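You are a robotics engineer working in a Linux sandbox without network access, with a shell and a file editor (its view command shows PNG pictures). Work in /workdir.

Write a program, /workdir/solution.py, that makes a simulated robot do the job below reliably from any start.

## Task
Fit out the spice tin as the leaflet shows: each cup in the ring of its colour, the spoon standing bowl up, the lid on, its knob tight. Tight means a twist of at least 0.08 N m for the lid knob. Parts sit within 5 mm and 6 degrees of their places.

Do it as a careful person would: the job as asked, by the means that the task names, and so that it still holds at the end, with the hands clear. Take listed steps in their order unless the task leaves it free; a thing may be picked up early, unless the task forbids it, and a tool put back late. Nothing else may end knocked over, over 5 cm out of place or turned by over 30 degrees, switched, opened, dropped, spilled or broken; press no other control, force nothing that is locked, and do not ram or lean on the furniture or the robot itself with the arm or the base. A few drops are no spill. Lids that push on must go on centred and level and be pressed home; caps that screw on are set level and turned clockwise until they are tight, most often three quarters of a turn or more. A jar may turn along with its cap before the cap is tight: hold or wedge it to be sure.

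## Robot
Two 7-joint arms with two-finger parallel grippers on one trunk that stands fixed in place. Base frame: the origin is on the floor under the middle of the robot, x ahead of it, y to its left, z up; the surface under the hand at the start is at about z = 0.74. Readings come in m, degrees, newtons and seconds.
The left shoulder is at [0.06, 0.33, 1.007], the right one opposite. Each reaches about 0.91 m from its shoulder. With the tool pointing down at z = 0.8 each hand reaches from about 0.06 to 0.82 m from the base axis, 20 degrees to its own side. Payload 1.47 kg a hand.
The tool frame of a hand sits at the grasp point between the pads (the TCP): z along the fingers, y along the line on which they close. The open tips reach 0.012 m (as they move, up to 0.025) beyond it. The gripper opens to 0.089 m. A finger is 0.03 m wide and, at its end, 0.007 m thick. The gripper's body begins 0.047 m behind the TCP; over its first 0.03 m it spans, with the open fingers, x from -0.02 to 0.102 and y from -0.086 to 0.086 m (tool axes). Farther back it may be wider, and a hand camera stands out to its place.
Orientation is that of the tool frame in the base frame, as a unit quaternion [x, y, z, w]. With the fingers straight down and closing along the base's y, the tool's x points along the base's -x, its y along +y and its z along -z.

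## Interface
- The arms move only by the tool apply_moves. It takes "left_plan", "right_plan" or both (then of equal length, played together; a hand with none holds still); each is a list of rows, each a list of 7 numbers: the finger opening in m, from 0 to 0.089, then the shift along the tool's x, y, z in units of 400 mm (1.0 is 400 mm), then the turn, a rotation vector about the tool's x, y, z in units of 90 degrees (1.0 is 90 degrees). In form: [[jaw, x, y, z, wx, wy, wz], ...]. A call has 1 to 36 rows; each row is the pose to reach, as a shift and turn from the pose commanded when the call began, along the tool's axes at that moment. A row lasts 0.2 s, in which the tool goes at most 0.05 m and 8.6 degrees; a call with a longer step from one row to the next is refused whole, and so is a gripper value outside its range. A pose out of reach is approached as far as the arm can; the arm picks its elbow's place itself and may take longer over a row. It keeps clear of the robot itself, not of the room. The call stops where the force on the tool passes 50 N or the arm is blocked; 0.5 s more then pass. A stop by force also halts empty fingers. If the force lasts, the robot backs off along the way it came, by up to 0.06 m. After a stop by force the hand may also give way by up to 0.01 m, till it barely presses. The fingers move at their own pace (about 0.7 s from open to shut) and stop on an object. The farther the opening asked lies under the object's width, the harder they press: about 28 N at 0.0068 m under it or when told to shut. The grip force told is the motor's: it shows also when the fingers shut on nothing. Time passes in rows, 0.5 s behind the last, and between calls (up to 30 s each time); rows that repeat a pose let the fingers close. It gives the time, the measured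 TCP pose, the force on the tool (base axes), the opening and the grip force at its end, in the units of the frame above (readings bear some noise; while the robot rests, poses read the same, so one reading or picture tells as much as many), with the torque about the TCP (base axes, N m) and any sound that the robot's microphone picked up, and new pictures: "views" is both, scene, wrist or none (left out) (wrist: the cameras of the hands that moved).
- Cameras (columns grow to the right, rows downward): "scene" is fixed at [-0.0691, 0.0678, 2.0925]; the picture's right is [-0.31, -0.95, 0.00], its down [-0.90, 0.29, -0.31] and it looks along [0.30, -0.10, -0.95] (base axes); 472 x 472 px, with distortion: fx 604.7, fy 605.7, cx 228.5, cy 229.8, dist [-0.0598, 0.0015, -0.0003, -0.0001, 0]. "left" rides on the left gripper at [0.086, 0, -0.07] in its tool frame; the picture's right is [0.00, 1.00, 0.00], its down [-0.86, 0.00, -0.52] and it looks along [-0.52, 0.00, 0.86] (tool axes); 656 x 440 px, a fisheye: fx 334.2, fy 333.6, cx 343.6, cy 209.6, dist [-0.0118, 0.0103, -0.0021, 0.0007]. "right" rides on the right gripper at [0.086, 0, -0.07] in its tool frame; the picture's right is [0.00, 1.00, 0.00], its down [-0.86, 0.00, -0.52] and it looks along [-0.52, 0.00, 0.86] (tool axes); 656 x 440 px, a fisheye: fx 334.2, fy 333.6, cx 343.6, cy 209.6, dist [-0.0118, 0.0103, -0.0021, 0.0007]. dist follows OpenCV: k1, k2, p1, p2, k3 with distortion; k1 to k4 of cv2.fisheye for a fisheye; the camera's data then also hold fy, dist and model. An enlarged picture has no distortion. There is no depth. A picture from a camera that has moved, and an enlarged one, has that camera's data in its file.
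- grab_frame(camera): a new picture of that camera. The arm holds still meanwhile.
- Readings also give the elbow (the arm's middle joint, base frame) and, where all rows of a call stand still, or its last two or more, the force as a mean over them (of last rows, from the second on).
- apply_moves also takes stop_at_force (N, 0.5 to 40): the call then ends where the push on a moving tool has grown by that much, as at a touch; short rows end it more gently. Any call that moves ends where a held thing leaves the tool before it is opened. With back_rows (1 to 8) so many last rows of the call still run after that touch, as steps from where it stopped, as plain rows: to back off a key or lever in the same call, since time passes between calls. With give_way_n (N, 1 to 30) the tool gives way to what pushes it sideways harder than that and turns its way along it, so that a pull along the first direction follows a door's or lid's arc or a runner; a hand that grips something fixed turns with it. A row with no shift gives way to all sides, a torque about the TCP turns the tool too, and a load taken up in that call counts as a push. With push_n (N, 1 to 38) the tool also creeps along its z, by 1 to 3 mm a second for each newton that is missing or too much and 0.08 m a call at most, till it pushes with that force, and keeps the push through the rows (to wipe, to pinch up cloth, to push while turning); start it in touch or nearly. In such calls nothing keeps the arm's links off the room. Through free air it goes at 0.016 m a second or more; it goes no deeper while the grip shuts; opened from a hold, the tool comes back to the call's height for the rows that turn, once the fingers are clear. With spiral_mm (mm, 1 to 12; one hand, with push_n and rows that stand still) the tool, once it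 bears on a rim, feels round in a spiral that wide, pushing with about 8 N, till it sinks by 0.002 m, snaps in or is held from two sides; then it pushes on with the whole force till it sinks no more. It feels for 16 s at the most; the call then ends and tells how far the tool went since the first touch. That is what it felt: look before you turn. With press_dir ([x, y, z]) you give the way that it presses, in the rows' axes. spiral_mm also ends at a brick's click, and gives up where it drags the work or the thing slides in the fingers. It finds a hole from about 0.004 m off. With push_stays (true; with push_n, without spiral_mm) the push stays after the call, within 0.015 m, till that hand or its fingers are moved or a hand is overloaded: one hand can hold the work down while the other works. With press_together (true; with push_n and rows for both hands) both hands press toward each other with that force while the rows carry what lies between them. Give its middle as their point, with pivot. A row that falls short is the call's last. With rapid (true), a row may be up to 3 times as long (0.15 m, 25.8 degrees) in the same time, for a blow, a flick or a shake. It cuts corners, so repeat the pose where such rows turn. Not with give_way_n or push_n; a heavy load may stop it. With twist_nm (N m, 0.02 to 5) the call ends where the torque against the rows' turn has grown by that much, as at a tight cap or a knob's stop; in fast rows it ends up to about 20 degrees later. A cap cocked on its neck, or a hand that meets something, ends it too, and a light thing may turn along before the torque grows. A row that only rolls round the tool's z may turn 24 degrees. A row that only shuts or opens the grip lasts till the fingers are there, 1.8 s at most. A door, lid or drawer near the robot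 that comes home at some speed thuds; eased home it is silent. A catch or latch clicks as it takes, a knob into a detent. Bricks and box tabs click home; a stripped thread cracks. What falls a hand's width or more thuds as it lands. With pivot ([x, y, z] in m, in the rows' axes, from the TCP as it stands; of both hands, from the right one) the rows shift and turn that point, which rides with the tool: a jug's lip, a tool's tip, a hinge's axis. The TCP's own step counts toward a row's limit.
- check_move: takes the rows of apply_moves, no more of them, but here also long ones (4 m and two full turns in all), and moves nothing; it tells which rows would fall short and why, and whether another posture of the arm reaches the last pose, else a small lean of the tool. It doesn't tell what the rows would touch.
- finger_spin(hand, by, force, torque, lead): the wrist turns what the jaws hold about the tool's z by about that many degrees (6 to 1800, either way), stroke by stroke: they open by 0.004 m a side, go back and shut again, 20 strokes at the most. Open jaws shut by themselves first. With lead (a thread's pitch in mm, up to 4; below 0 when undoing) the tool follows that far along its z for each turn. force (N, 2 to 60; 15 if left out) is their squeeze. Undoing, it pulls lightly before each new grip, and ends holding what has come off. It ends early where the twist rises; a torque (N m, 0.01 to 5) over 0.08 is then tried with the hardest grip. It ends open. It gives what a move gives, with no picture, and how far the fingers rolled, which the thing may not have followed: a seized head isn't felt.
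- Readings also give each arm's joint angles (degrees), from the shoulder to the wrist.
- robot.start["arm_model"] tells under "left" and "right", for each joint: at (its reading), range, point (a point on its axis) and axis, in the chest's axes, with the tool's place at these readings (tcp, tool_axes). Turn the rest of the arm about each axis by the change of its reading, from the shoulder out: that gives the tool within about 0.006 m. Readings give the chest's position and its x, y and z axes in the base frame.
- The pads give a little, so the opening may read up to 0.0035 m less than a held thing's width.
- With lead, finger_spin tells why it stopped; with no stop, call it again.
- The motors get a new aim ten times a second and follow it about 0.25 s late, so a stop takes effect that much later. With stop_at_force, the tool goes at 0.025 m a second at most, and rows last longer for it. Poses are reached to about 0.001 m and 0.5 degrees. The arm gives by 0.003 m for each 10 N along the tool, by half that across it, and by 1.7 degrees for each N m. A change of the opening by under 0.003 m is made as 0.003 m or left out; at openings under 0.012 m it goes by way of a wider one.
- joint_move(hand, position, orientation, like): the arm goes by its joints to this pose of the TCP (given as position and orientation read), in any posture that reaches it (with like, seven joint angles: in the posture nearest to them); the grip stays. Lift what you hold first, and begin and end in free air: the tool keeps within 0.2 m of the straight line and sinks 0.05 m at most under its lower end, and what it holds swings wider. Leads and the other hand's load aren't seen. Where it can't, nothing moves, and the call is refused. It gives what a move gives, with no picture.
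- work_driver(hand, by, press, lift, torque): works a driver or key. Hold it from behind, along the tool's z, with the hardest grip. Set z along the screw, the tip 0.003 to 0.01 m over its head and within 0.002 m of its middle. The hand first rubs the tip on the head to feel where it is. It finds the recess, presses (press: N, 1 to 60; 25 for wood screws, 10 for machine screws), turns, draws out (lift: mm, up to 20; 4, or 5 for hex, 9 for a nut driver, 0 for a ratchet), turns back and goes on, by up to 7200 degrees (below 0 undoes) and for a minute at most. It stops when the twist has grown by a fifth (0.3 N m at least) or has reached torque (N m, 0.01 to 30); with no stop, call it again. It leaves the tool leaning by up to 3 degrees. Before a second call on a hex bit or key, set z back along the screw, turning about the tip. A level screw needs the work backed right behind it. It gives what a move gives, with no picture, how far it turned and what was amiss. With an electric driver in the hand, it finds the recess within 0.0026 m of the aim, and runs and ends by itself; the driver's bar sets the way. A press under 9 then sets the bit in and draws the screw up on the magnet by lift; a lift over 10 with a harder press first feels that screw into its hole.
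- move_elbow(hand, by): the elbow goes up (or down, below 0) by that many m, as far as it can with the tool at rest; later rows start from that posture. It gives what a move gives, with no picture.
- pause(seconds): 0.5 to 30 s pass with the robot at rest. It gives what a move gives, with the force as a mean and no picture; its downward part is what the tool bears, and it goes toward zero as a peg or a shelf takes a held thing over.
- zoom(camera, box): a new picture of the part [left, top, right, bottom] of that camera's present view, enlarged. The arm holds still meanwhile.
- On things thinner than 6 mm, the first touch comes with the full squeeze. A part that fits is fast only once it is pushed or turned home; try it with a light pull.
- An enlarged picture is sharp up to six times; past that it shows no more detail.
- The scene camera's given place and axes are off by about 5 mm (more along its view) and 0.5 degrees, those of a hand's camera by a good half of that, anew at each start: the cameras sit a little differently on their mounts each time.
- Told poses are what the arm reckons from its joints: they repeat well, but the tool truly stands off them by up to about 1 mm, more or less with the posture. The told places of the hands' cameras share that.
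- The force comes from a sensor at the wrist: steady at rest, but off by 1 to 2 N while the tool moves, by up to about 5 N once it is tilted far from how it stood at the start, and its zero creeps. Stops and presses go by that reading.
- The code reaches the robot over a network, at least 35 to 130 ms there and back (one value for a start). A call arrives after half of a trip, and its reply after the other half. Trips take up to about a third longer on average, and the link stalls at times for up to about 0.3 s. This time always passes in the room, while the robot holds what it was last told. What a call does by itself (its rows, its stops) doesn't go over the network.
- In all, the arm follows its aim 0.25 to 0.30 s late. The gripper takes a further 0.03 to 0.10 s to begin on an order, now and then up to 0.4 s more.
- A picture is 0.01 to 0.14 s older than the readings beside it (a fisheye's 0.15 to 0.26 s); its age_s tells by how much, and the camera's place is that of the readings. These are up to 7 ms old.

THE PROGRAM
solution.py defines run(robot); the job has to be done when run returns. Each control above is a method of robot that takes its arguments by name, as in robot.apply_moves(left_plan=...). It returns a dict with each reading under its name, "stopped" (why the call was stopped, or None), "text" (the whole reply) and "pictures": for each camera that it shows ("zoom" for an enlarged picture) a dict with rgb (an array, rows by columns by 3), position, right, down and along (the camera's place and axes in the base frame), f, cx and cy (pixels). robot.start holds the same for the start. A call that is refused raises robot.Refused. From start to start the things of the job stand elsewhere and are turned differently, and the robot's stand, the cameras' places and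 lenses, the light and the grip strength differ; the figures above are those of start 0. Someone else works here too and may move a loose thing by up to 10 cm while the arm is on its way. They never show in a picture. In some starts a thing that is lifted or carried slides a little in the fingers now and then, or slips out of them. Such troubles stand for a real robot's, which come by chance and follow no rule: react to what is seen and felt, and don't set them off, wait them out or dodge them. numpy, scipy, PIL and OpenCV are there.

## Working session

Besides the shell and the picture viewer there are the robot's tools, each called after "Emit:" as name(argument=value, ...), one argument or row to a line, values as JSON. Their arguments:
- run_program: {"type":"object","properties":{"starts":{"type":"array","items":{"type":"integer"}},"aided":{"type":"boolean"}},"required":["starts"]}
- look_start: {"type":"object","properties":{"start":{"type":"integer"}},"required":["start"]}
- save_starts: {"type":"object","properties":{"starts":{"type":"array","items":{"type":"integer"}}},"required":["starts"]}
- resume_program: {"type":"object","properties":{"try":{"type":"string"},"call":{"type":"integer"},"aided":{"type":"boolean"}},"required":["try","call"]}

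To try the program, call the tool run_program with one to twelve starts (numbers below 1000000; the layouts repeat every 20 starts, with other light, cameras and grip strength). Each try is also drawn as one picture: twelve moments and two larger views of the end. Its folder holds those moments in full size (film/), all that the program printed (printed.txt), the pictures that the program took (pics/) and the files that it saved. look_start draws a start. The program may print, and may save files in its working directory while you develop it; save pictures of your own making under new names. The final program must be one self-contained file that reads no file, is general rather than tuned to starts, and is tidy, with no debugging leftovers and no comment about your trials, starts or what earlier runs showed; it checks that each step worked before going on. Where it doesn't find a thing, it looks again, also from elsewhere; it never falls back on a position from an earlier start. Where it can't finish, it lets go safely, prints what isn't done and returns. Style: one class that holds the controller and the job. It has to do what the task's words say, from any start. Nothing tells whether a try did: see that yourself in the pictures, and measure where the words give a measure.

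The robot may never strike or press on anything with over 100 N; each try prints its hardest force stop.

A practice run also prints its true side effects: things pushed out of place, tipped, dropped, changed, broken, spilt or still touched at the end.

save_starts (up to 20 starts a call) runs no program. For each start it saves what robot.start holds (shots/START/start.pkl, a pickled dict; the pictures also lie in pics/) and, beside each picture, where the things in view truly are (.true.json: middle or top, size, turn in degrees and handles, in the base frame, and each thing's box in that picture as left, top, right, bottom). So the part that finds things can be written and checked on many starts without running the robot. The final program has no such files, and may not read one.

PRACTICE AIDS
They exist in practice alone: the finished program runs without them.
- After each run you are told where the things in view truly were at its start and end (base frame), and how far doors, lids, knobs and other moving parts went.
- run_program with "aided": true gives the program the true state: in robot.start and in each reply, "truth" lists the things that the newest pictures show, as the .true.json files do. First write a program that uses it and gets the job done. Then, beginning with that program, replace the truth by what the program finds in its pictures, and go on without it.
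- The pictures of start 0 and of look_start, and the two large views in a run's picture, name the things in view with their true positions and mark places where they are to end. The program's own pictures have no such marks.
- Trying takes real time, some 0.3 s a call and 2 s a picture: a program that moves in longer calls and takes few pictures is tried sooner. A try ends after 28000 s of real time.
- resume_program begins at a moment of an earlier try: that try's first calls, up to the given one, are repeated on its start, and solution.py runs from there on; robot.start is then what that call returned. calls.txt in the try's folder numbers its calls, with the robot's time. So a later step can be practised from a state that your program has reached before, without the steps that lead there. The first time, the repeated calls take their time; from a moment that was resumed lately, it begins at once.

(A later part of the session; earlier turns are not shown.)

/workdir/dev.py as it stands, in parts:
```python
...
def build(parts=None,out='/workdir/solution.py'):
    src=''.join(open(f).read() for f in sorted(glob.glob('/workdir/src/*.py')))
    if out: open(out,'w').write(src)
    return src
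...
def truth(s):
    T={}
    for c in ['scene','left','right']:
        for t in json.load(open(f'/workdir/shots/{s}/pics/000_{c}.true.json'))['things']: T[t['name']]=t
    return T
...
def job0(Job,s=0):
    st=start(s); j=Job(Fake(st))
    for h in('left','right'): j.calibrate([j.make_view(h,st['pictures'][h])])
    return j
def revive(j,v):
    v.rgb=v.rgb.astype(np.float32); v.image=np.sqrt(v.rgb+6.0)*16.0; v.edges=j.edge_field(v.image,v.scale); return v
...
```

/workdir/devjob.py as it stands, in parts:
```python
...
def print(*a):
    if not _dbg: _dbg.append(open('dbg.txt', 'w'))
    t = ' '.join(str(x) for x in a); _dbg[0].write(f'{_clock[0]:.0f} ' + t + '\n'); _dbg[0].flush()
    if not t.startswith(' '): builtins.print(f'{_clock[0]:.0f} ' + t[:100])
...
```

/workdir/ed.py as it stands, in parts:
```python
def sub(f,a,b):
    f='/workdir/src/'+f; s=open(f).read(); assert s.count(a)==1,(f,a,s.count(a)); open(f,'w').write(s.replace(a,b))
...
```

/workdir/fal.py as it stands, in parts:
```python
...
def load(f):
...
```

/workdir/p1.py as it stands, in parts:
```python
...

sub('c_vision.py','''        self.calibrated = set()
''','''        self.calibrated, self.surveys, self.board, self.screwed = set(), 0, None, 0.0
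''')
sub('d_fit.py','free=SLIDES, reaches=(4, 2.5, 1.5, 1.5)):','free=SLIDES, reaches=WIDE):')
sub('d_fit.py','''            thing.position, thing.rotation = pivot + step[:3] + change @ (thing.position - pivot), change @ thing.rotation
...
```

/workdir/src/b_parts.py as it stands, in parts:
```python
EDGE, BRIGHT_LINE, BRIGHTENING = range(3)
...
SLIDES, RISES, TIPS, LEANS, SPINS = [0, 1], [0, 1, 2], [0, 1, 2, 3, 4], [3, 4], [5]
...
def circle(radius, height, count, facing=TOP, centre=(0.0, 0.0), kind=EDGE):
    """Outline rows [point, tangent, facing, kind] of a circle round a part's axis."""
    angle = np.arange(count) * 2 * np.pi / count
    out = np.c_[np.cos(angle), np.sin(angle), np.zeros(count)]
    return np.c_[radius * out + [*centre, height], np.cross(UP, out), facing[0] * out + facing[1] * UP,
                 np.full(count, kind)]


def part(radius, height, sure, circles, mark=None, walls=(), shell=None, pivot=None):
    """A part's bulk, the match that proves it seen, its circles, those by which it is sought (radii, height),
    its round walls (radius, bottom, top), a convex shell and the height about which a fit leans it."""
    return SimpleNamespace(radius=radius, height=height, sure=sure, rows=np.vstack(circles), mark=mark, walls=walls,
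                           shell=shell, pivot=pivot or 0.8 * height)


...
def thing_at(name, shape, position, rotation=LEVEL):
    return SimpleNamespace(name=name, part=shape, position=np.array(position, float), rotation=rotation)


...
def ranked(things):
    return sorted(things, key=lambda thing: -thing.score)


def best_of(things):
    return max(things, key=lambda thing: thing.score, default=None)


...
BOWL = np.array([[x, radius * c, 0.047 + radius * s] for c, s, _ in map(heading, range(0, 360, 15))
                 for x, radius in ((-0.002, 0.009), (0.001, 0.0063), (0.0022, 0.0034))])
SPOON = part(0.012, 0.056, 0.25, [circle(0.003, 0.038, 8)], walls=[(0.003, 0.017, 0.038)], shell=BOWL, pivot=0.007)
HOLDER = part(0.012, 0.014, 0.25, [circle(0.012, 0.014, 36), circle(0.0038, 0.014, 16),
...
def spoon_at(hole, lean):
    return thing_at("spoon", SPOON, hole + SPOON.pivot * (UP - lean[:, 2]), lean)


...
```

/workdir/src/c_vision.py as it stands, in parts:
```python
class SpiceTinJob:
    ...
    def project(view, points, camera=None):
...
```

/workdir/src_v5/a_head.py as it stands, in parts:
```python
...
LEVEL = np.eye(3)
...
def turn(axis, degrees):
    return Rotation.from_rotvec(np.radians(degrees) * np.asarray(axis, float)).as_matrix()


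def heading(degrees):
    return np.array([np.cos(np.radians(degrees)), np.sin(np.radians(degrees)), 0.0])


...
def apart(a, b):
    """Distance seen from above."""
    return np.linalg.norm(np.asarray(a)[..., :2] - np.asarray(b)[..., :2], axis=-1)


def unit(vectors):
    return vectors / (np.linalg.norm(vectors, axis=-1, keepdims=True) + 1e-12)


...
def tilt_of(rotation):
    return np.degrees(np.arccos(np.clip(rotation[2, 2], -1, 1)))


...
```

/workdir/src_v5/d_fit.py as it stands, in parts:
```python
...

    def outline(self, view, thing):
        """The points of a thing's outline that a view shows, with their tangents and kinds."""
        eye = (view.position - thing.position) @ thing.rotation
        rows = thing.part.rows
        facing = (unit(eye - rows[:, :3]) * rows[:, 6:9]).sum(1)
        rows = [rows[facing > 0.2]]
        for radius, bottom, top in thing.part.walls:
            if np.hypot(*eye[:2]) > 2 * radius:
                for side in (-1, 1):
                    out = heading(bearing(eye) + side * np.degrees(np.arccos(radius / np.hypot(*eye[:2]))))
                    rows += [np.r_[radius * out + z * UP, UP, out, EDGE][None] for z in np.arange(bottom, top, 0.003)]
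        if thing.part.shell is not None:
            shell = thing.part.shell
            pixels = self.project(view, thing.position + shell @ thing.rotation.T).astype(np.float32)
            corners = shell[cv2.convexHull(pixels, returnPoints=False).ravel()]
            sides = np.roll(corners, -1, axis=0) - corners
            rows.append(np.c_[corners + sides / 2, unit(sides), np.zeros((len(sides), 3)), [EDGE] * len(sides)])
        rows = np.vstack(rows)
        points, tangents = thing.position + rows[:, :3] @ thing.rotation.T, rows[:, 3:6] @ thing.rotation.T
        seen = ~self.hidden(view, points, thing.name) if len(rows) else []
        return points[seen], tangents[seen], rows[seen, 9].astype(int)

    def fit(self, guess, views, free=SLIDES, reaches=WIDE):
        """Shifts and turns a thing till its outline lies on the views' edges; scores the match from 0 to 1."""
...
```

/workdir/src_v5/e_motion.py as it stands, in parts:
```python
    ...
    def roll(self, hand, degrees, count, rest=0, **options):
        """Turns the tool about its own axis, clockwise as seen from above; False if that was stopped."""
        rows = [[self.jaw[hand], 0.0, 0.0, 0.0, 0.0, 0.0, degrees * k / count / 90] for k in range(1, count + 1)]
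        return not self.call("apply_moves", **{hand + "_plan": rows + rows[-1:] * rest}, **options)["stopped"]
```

View /workdir/v.png

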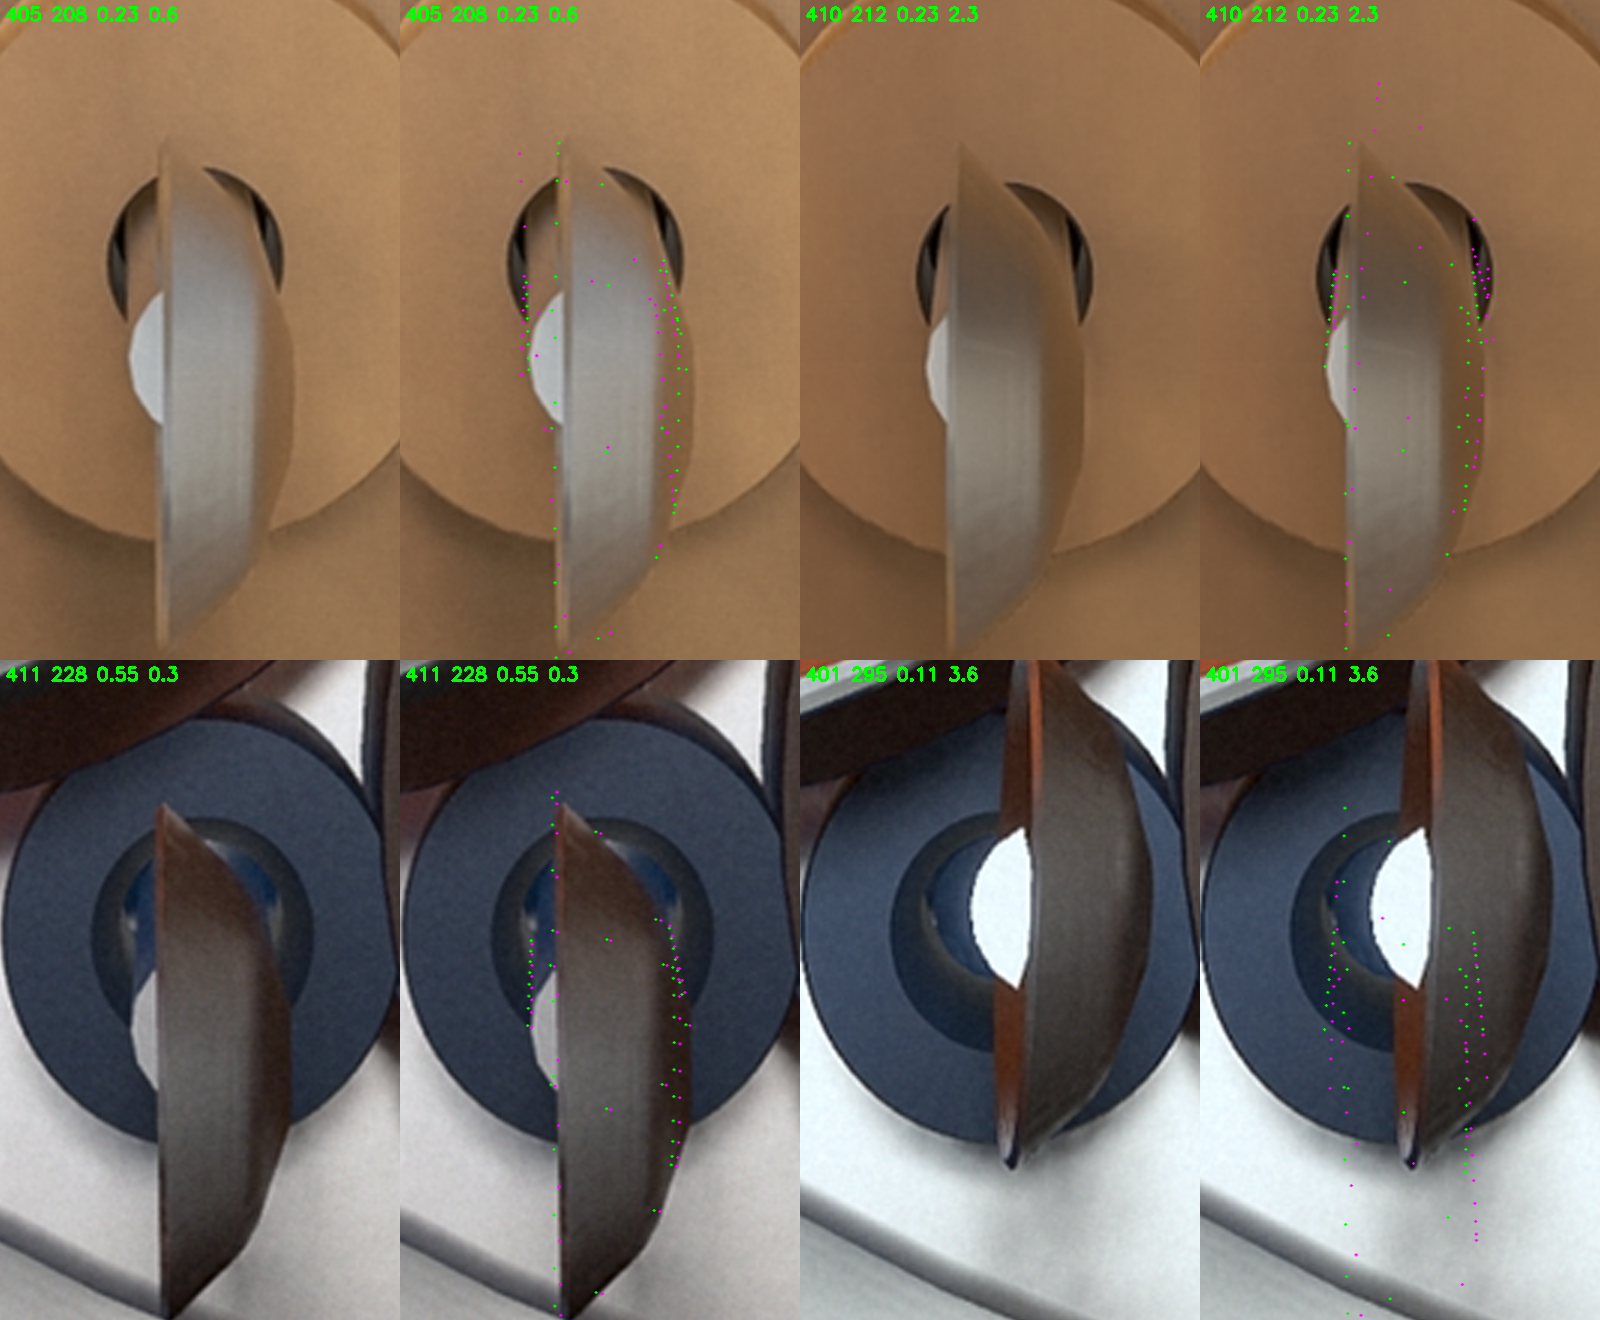

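```bash
cd /workdir && cat ed.py && python3 - <<'E'
from ed import *
sub('d_fit.py','xxxx','xxxx') if False else None
sub('c_vision.py','''        if thing.part.shell is not None:
            shell = thing.part.shell
            pixels = self.project(view, thing.position + shell @ thing.rotation.T).astype(np.float32)
            corners = shell[cv2.convexHull(pixels, returnPoints=False).ravel()]
            sides = np.roll(corners, -1, axis=0) - corners
            rows.append(np.c_[corners + sides / 2, unit(sides), np.zeros((len(sides), 3)), [EDGE] * len(sides)])
        rows = np.vstack(rows)
''','''        rows = np.vstack(rows) if thing.part.shell is None else self.with_shell(view, thing, np.vstack(rows))
''') if 'thing.part.shell is not None' in open('src/c_vision.py').read() else print('not in c')
E
grep -n "shell" src/*.py
```

```text
def sub(f,a,b):
    f='/workdir/src/'+f; s=open(f).read(); assert s.count(a)==1,(f,a,s.count(a)); open(f,'w').write(s.replace(a,b))
def func(f,name,new):
    """replace a method"""
    import re
    f='/workdir/src/'+f; s=open(f).read()
    m=re.search(r'^    def '+name+r'\(.*?(?=^    def |^    @|^    # ---|^\S|\Z)',s,re.S|re.M); assert m,name
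    tail=m.group(0)[len(m.group(0).rstrip('\n')):]
    open(f,'w').write(s[:m.start()]+(new.strip('\n')+tail if new.strip() else '')+s[m.end():])
not in c
src/b_parts.py:18:def part(radius, height, sure, circles, mark=None, walls=(), shell=None, pivot=None):
src/b_parts.py:20:    its round walls (radius, bottom, top), a convex shell and the height about which a fit leans it."""
src/b_parts.py:22:                           shell=shell, pivot=pivot or 0.8 * height)
src/b_parts.py:74:SPOON = part(0.012, 0.056, 0.25, [circle(0.003, 0.038, 8)], walls=[(0.003, 0.017, 0.038)], shell=BOWL, pivot=0.007)
src/d_fit.py:35:        if thing.part.shell is not None:
src/d_fit.py:36:            shell = thing.part.shell
src/d_fit.py:37:            pixels = self.project(view, thing.position + shell @ thing.rotation.T).astype(np.float32)
src/d_fit.py:38:            corners = shell[cv2.convexHull(pixels, returnPoints=False).ravel()]
```

```bash
cd /workdir && python3 - <<'E'
from ed import *
sub('d_fit.py','''        if thing.part.shell is not None:
            shell = thing.part.shell
            pixels = self.project(view, thing.position + shell @ thing.rotation.T).astype(np.float32)
            corners = shell[cv2.convexHull(pixels, returnPoints=False).ravel()]
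            sides = np.roll(corners, -1, axis=0) - corners
            rows.append(np.c_[corners + sides / 2, unit(sides), np.zeros((len(sides), 3)), [EDGE] * len(sides)])
        rows = np.vstack(rows)
''','''        rows = np.vstack(rows) if thing.part.shell is None else self.with_shell(view, thing, np.vstack(rows))
''')
sub('d_fit.py','''    def outline(self, view, thing):''','''    def with_shell(self, view, thing, rows):
        """The outline of a thing's convex shell in even steps, and those of its other rows that the shell leaves."""
        shell = thing.part.shell
        pixels, others = (self.project(view, thing.position + points @ thing.rotation.T).astype(np.float32)
                          for points in (shell, rows[:, :3]))
        hull = cv2.convexHull(pixels, returnPoints=False).ravel()
        hull = np.r_[hull, hull[0]]
        along = np.r_[0, np.cumsum(np.linalg.norm(np.diff(pixels[hull], axis=0), axis=1))]
        steps = np.linspace(0, along[-1], 49)
        corners = np.transpose([np.interp(steps, along, axis) for axis in shell[hull].T])
        sides = np.diff(corners, axis=0)
        left = [cv2.pointPolygonTest(pixels[hull], pixel.tolist(), False) < 0 for pixel in others]
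        return np.r_[rows[left], np.c_[corners[1:] - sides / 2, unit(sides), np.zeros((48, 3)), [EDGE] * 48]]

    def outline(self, view, thing):''')
E
cat > t43.py <<'E'
"""tunes the bowl's profile on the socket views"""
import pickle,numpy as np,sys,itertools
from dev import *
exec(build(out=None))
j=job0(SpiceTinJob)
V=pickle.load(open('spoons2.pkl','rb'))
L=[l.split() for l in open('t41.txt')]
S=[revive(j,v) for v,l in zip(V,L) if 'float32' in ' '.join(l) and v.kind=='socket' and v.hs>0.3][:22]
def make(p):
    x0,r0,x1,r1,x2,r2,x3,h,rh=p
    B=np.array([[x/1000,r*c/1000,0.047+r*s/1000] for c,s,_ in map(heading,range(0,360,15)) for x,r in ((x0,r0),(x1,r1),(x2,r2),(x3,0))])
    return part(0.012,0.056,0.25,[circle(rh/1000,h/1000,24)],walls=[(rh/1000,0.017,h/1000)],shell=B,pivot=0.007)
T=[j.fit(spoon_at(v.hole,LEVEL),[v],LEANS+SPINS,(8,5,3,2,2)) for v in S]
def ev(p):
    P=make(p); out=[]
    for v,t in zip(S,T):
        out.append(j.fit(thing_at('spoon',P,t.position,t.rotation),[v],SLIDES+LEANS+SPINS,(4,2,1.5)).score)
    return np.mean(out)
p=np.array([-2,9,1,6.3,2.2,3.4,2.6,38,3.0]); best=ev(p); print(best)
for step in (0.4,0.2,0.1):
    for it in range(2):
        for k in range(9):
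            for d in (-step,step):
                q=p.copy(); q[k]+=d*(3 if k==7 else 1); e=ev(q)
                if e>best: p,best=q,e
    print(step,p,best,flush=True)
E
time python3 t43.py
```

```text
0.59817094
0.4 [-2.   9.   1.   6.3  2.2  3.8  3.  38.   3. ] 0.66874665
0.2 [-2.   9.   1.   6.3  2.2  3.8  3.  38.   3. ] 0.66874665
0.1 [-2.   9.   1.1  6.2  2.2  3.8  3.  38.3  3. ] 0.6722405
real	0m16.871s
user	0m16.135s
sys	0m0.555s
```

```bash
cd /workdir && python3 - <<'E'
from ed import *
sub('b_parts.py','''for x, radius in ((-0.002, 0.009), (0.001, 0.0063), (0.0022, 0.0034))])
SPOON = part(0.012, 0.056, 0.25, [circle(0.003, 0.038, 8)], walls=[(0.003, 0.017, 0.038)], shell=BOWL, pivot=0.007)''',
'''for x, radius in ((-0.002, 0.009), (0.001, 0.0063), (0.0022, 0.0038), (0.003, 0.0))])
SPOON = part(0.012, 0.056, 0.25, [circle(0.003, 0.038, 24)], walls=[(0.003, 0.017, 0.038)], shell=BOWL, pivot=0.007)''')
E
cat > t44.py <<'E'
import pickle,numpy as np,sys,time
from multiprocessing import Pool
from dev import *
exec(build(out=None))
j=job0(SpiceTinJob)
V=pickle.load(open('spoons2.pkl','rb'))
def one(v):
    revive(j,v); t0=time.time()
    leans=[LEVEL]+[turn(heading(d),tilt) for tilt,step in ((3,60),(6,30),(9,20)) for d in range(0,360,step)]
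    F=[j.fit(spoon_at(v.hole,l),[v],LEANS,(8,5,3)) for l in leans]
    G=[j.fit(t,[v],SLIDES+LEANS+SPINS,(4,2,1.5)) for t in ranked(F)[:4]]
    a,b=best_of(F),best_of(G); T=v.truth.get('spice spoon')
    return f"{v.run} {v.index} {v.kind} hs {v.hs:.2f} | {a.score:.2f} {tilt_of(a.rotation):4.1f} | {b.score:.2f} {tilt_of(b.rotation):4.1f} sl {apart(b.position+0.007*b.rotation[:,2],v.hole)*1000:.1f} | up {F[0].score:.2f} {tilt_of(F[0].rotation):4.1f} | {T and (T['tilt'],round(float(apart(T['centre'],v.hole))*1000))} {time.time()-t0:.1f}"
with Pool(2) as p:
    for l in p.map(one,V): print(l)
E
python3 t44.py > t44.txt; sort -k7,7n t44.txt | awk '{printf "%s %s %s %s %s %s|%s %s %s|%s %s|%s%s\n",substr($1,10),$2,substr($3,1,1),$5,$7,$8,$10,$11,$13,$16,$17,$19,$20}' | column -c 200; tail -1 t44.txt
```

```text
047_start411 260 holder hs 0.26 | 0.26 10.7 | 0.28 12.1 sl 0.9 | up 0.04  1.1 | None 0.2bash: column: command not found
```

```bash
cd /workdir && sort -k10,10n t44.txt | awk '{printf "%s %s %s %s|%s %s|%s %s %s|%s %s|%s%s\n",substr($1,10),$2,substr($3,1,1),$5,$7,$8,$10,$11,$13,$16,$17,$19,$20}' | paste - - | cut -c1-150
```

```text
409 219 h 0.16|0.16 7.3|0.16 7.9 0.4|0.05 1.1|None0.2	224 213 s 0.52|0.16 10.8|0.17 10.9 0.4|0.04 0.6|(0,82)
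244 284 s 0.46|0.17 10.3|0.17 9.6 0.8|0.02 0.2|(0,81)	246 213 s 0.52|0.18 8.2|0.17 8.2 0.6|0.00 1.6|(0,83)
247 183 s 0.58|0.21 8.9|0.17 8.1 1.2|0.01 1.1|(0,84)	258 205 s 0.18|0.16 4.4|0.17 3.8 1.2|0.10 2.4|(0,83)
406 214 s 0.52|0.16 9.7|0.17 9.4 1.2|0.01 1.1|None0.2	250 178 s 0.65|0.21 8.5|0.18 9.7 1.3|0.00 1.5|(0,84)
257 177 s 0.62|0.20 8.7|0.18 7.6 0.8|0.02 1.1|(0,82)	405 236 s 0.58|0.20 8.0|0.18 7.1 0.9|0.02 0.6|None0.2
405 267 s 0.56|0.19 7.9|0.18 7.5 0.7|0.03 0.6|None0.2	236 211 h 0.12|0.18 9.9|0.19 8.5 0.1|0.05 0.4|(0,84)
238 174 s 0.65|0.20 9.5|0.19 8.6 1.7|0.01 1.5|(0,86)	239 199 s 0.61|0.17 8.1|0.19 7.1 1.1|0.02 0.5|(0,83)
243 177 h 0.15|0.19 7.3|0.19 7.5 1.0|0.09 0.3|(0,86)	248 181 s 0.56|0.24 9.9|0.19 9.4 1.4|0.01 1.3|(0,84)
249 179 s 0.65|0.25 8.9|0.19 7.9 1.7|0.01 1.6|(0,82)	404 281 s 0.39|0.19 8.7|0.19 9.0 1.1|0.05 1.9|None0.2
405 297 s 0.58|0.18 8.3|0.19 6.7 0.8|0.01 0.7|None0.2	405 327 s 0.61|0.21 9.6|0.19 7.0 0.4|0.02 0.5|None0.2
407 244 s 0.09|0.18 11.0|0.19 7.9 1.3|0.08 2.2|None0.2	254 247 s 0.62|0.21 9.2|0.20 8.9 1.7|0.01 1.6|(0,83)
403 209 s 0.59|0.22 9.4|0.20 8.1 0.9|0.02 0.9|None0.2	408 212 h 0.23|0.24 4.7|0.20 7.5 0.8|0.11 1.2|None0.2
410 209 s 0.58|0.19 8.1|0.20 8.1 0.8|0.01 1.0|None0.2	251 270 s 0.62|0.16 8.2|0.21 9.4 0.4|0.04 1.1|(0,83)
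253 221 s 0.61|0.22 10.6|0.21 10.7 0.7|0.02 1.1|(0,85)	401 247 s 0.58|0.20 8.7|0.21 7.9 0.6|0.02 1.4|None0.2
237 177 s 0.62|0.23 9.0|0.22 9.0 1.8|0.01 1.0|(0,82)	400 213 s 0.49|0.20 9.3|0.22 9.1 1.5|0.02 1.3|None0.2
402 249 s 0.56|0.21 8.7|0.22 8.4 0.4|0.00 0.9|None0.2	241 175 s 0.58|0.23 8.3|0.23 7.1 0.7|0.01 0.5|(0,83)
252 183 s 0.53|0.22 8.9|0.23 8.9 0.5|0.00 1.0|(0,83)	255 228 s 0.55|0.22 7.9|0.23 8.4 0.7|0.05 1.2|(0,84)
405 205 s 0.59|0.21 7.9|0.23 8.5 0.6|0.02 1.0|None0.2	242 175 s 0.61|0.20 8.7|0.24 8.2 1.3|0.02 1.5|(0,84)
401 298 h 0.33|0.28 11.3|0.24 10.1 1.5|0.03 1.2|None0.2	402 206 h 0.17|0.20 7.0|0.25 8.8 1.6|0.03 0.4|None0.2
243 224 h 0.65|0.21 6.6|0.26 6.0 0.4|0.03 1.0|(0,84)	245 175 s 0.58|0.15 9.9|0.26 12.5 3.4|0.03 0.7|(0,84)
411 209 s 0.59|0.24 7.5|0.26 7.0 0.5|0.05 0.4|None0.2	411 260 h 0.26|0.26 10.7|0.28 12.1 0.9|0.04 1.1|None0.2
401 346 h 0.24|0.31 10.8|0.36 11.0 1.1|0.06 1.4|None0.2	256 220 s 0.16|0.22 9.9|0.37 12.7 1.9|0.05 1.0|(0,83)
253 224 h 0.39|0.46 1.0|0.48 0.7 0.2|0.46 1.0|(0,0)	251 273 h 0.45|0.54 0.7|0.54 0.1 0.4|0.54 0.7|(0,0)
408 215 h 0.46|0.55 0.3|0.55 0.7 0.3|0.55 0.3|None0.2	236 229 h 0.15|0.62 1.3|0.57 1.8 0.5|0.62 1.3|(0,1)
244 287 h 0.65|0.57 0.9|0.57 1.4 0.2|0.57 0.9|(0,0)	248 184 h 0.49|0.56 1.1|0.57 1.0 0.1|0.56 1.1|(0,0)
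254 250 h 0.47|0.59 1.0|0.57 0.6 0.1|0.59 0.8|(0,1)	249 197 h 0.12|0.43 4.7|0.58 4.1 3.4|0.18 0.9|(0,3)
401 266 s 0.40|0.50 8.6|0.58 7.1 0.8|0.04 0.6|None0.2	409 222 h 0.43|0.58 0.8|0.58 1.1 0.2|0.58 0.8|None0.2
409 238 h 0.11|0.53 1.2|0.58 2.1 1.1|0.53 1.2|None0.2	245 178 h 0.54|0.65 0.7|0.59 1.8 0.9|0.59 0.5|(0,0)
249 182 h 0.48|0.61 0.4|0.59 0.8 0.3|0.61 0.4|(0,0)	400 217 h 0.41|0.58 1.1|0.59 0.8 0.3|0.58 1.1|None0.2
401 295 s 0.46|0.47 8.7|0.59 9.6 0.8|0.01 0.6|None0.2	243 180 h 0.53|0.62 0.6|0.60 1.1 0.4|0.62 0.6|(0,0)
257 195 s 0.58|0.64 0.9|0.60 1.8 0.7|0.61 0.9|(0,1)	403 212 h 0.40|0.60 0.5|0.60 0.8 0.2|0.60 0.5|None0.2
404 285 h 0.34|0.55 0.6|0.60 1.2 1.2|0.55 0.6|None0.2	405 208 h 0.40|0.61 0.8|0.60 0.4 0.2|0.58 0.7|None0.2
237 180 h 0.58|0.59 0.8|0.61 0.7 0.2|0.59 0.8|(0,1)	247 186 h 0.64|0.62 0.5|0.61 0.2 0.4|0.62 0.5|(0,1)
252 186 h 0.53|0.60 0.6|0.61 0.6 0.6|0.60 0.6|(0,1)	402 209 h 0.46|0.68 0.4|0.61 0.5 0.1|0.66 0.4|None0.2
405 270 h 0.39|0.62 0.8|0.61 0.2 0.3|0.62 0.8|None0.2	407 247 h 0.40|0.66 0.5|0.61 0.9 0.1|0.65 0.7|None0.2
238 177 h 0.63|0.62 0.3|0.62 0.2 0.3|0.62 0.3|(0,1)	239 202 h 0.47|0.61 0.5|0.62 0.3 0.1|0.57 0.6|(0,1)
246 216 h 0.48|0.64 1.1|0.62 1.6 0.3|0.63 1.0|(0,1)	255 231 h 0.51|0.65 0.5|0.62 0.3 0.2|0.59 0.5|(0,1)
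257 180 h 0.47|0.65 0.9|0.62 0.4 0.3|0.65 0.9|(0,1)	406 217 h 0.51|0.65 1.2|0.62 0.8 0.1|0.62 1.1|None0.2
224 231 s 0.31|0.55 2.3|0.63 0.1 1.7|0.55 2.3|(0,2)	410 212 h 0.45|0.64 0.1|0.63 1.5 0.7|0.62 0.2|None0.2
241 178 h 0.52|0.64 0.8|0.64 0.7 0.2|0.63 0.8|(0,0)	247 201 s 0.58|0.60 1.2|0.64 0.3 1.0|0.60 1.2|(0,1)
401 250 h 0.41|0.63 0.9|0.64 0.8 0.1|0.63 0.9|None0.2	405 330 h 0.37|0.66 0.7|0.64 0.4 0.2|0.66 0.7|None0.3
244 302 s 0.26|0.56 0.7|0.65 0.6 0.7|0.56 0.7|(0,1)	258 208 h 0.57|0.66 0.5|0.65 0.3 0.2|0.66 0.5|(0,0)
252 201 s 0.49|0.73 0.4|0.66 1.5 1.2|0.73 0.4|(0,1)	400 233 s 0.52|0.63 0.6|0.66 1.3 1.1|0.62 0.4|None0.2
402 252 h 0.42|0.46 0.6|0.66 0.6 0.5|0.46 0.6|None0.2	408 231 h 0.14|0.65 1.5|0.66 1.1 0.4|0.65 1.5|None0.2
405 300 h 0.31|0.58 0.6|0.67 0.4 0.2|0.58 0.6|None0.2	224 216 h 0.56|0.66 1.0|0.68 1.1 0.2|0.66 1.0|(0,1)
253 239 s 0.55|0.70 0.4|0.68 0.3 0.1|0.70 0.4|(0,1)	403 228 s 0.53|0.73 1.6|0.68 0.7 1.6|0.73 1.6|None0.2
404 301 s 0.33|0.71 0.8|0.68 0.3 0.5|0.71 0.8|None0.2	406 234 s 0.36|0.62 1.1|0.68 1.8 0.5|0.62 1.1|None0.2
411 212 h 0.37|0.66 0.8|0.68 1.2 0.1|0.65 1.0|None0.2	411 228 s 0.52|0.69 0.2|0.68 1.0 0.7|0.69 0.2|None0.2
236 214 h 0.62|0.71 0.9|0.69 0.6 0.2|0.71 0.9|(0,1)	405 239 h 0.37|0.64 0.8|0.69 0.3 0.3|0.64 0.8|None0.2
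237 196 s 0.47|0.59 0.7|0.70 0.1 0.5|0.59 0.7|(0,1)	239 217 s 0.50|0.70 0.9|0.70 0.8 0.2|0.70 0.9|(0,1)
251 288 s 0.52|0.59 0.7|0.70 0.3 0.7|0.59 0.7|(0,1)	254 266 s 0.53|0.69 0.4|0.70 0.2 0.2|0.69 0.4|(0,1)
401 343 s 0.52|0.70 0.2|0.70 1.0 0.7|0.70 0.2|None0.2	242 178 h 0.58|0.64 0.7|0.71 0.5 0.3|0.64 0.7|(0,0)
250 181 h 0.47|0.72 0.6|0.71 0.4 0.2|0.70 0.6|(0,0)	258 223 s 0.50|0.73 1.5|0.71 0.4 0.8|0.71 1.5|(0,1)
401 314 s 0.51|0.71 0.3|0.71 1.0 0.7|0.70 0.2|None0.2	256 223 h 0.51|0.71 0.9|0.72 1.0 0.1|0.71 0.9|(0,1)
402 268 s 0.50|0.68 0.8|0.72 1.0 0.6|0.65 0.8|None0.2	411 257 s 0.50|0.71 0.1|0.72 0.5 0.3|0.71 0.1|None0.2
241 194 s 0.55|0.61 1.2|0.73 0.7 0.6|0.59 1.2|(0,0)	242 193 s 0.53|0.54 0.7|0.73 0.7 0.8|0.54 0.7|(0,1)
245 193 s 0.53|0.76 0.6|0.73 0.3 0.3|0.74 0.6|(0,1)	255 246 s 0.55|0.73 0.4|0.73 0.1 0.3|0.72 0.4|(0,1)
256 239 s 0.31|0.76 0.6|0.73 0.8 0.2|0.76 0.6|(0,1)	407 263 s 0.50|0.73 0.5|0.73 0.6 0.1|0.73 0.5|None0.2
238 192 s 0.59|0.70 0.4|0.74 0.0 0.3|0.70 0.4|(0,2)	246 231 s 0.29|0.69 1.2|0.74 1.2 0.0|0.69 1.2|(0,1)
405 346 s 0.52|0.68 0.8|0.75 1.0 0.3|0.68 0.8|None0.3	243 195 s 0.56|0.75 0.1|0.76 0.0 0.1|0.75 0.1|(0,1)
410 228 s 0.51|0.75 0.6|0.76 0.5 0.6|0.74 0.4|None0.2	248 199 s 0.53|0.76 0.7|0.77 0.6 0.1|0.76 0.7|(0,0)
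243 221 s 0.52|0.78 0.1|0.79 0.2 0.1|0.78 0.1|(0,1)	250 196 s 0.58|0.68 0.8|0.81 0.5 0.7|0.68 0.8|(0,1)
```

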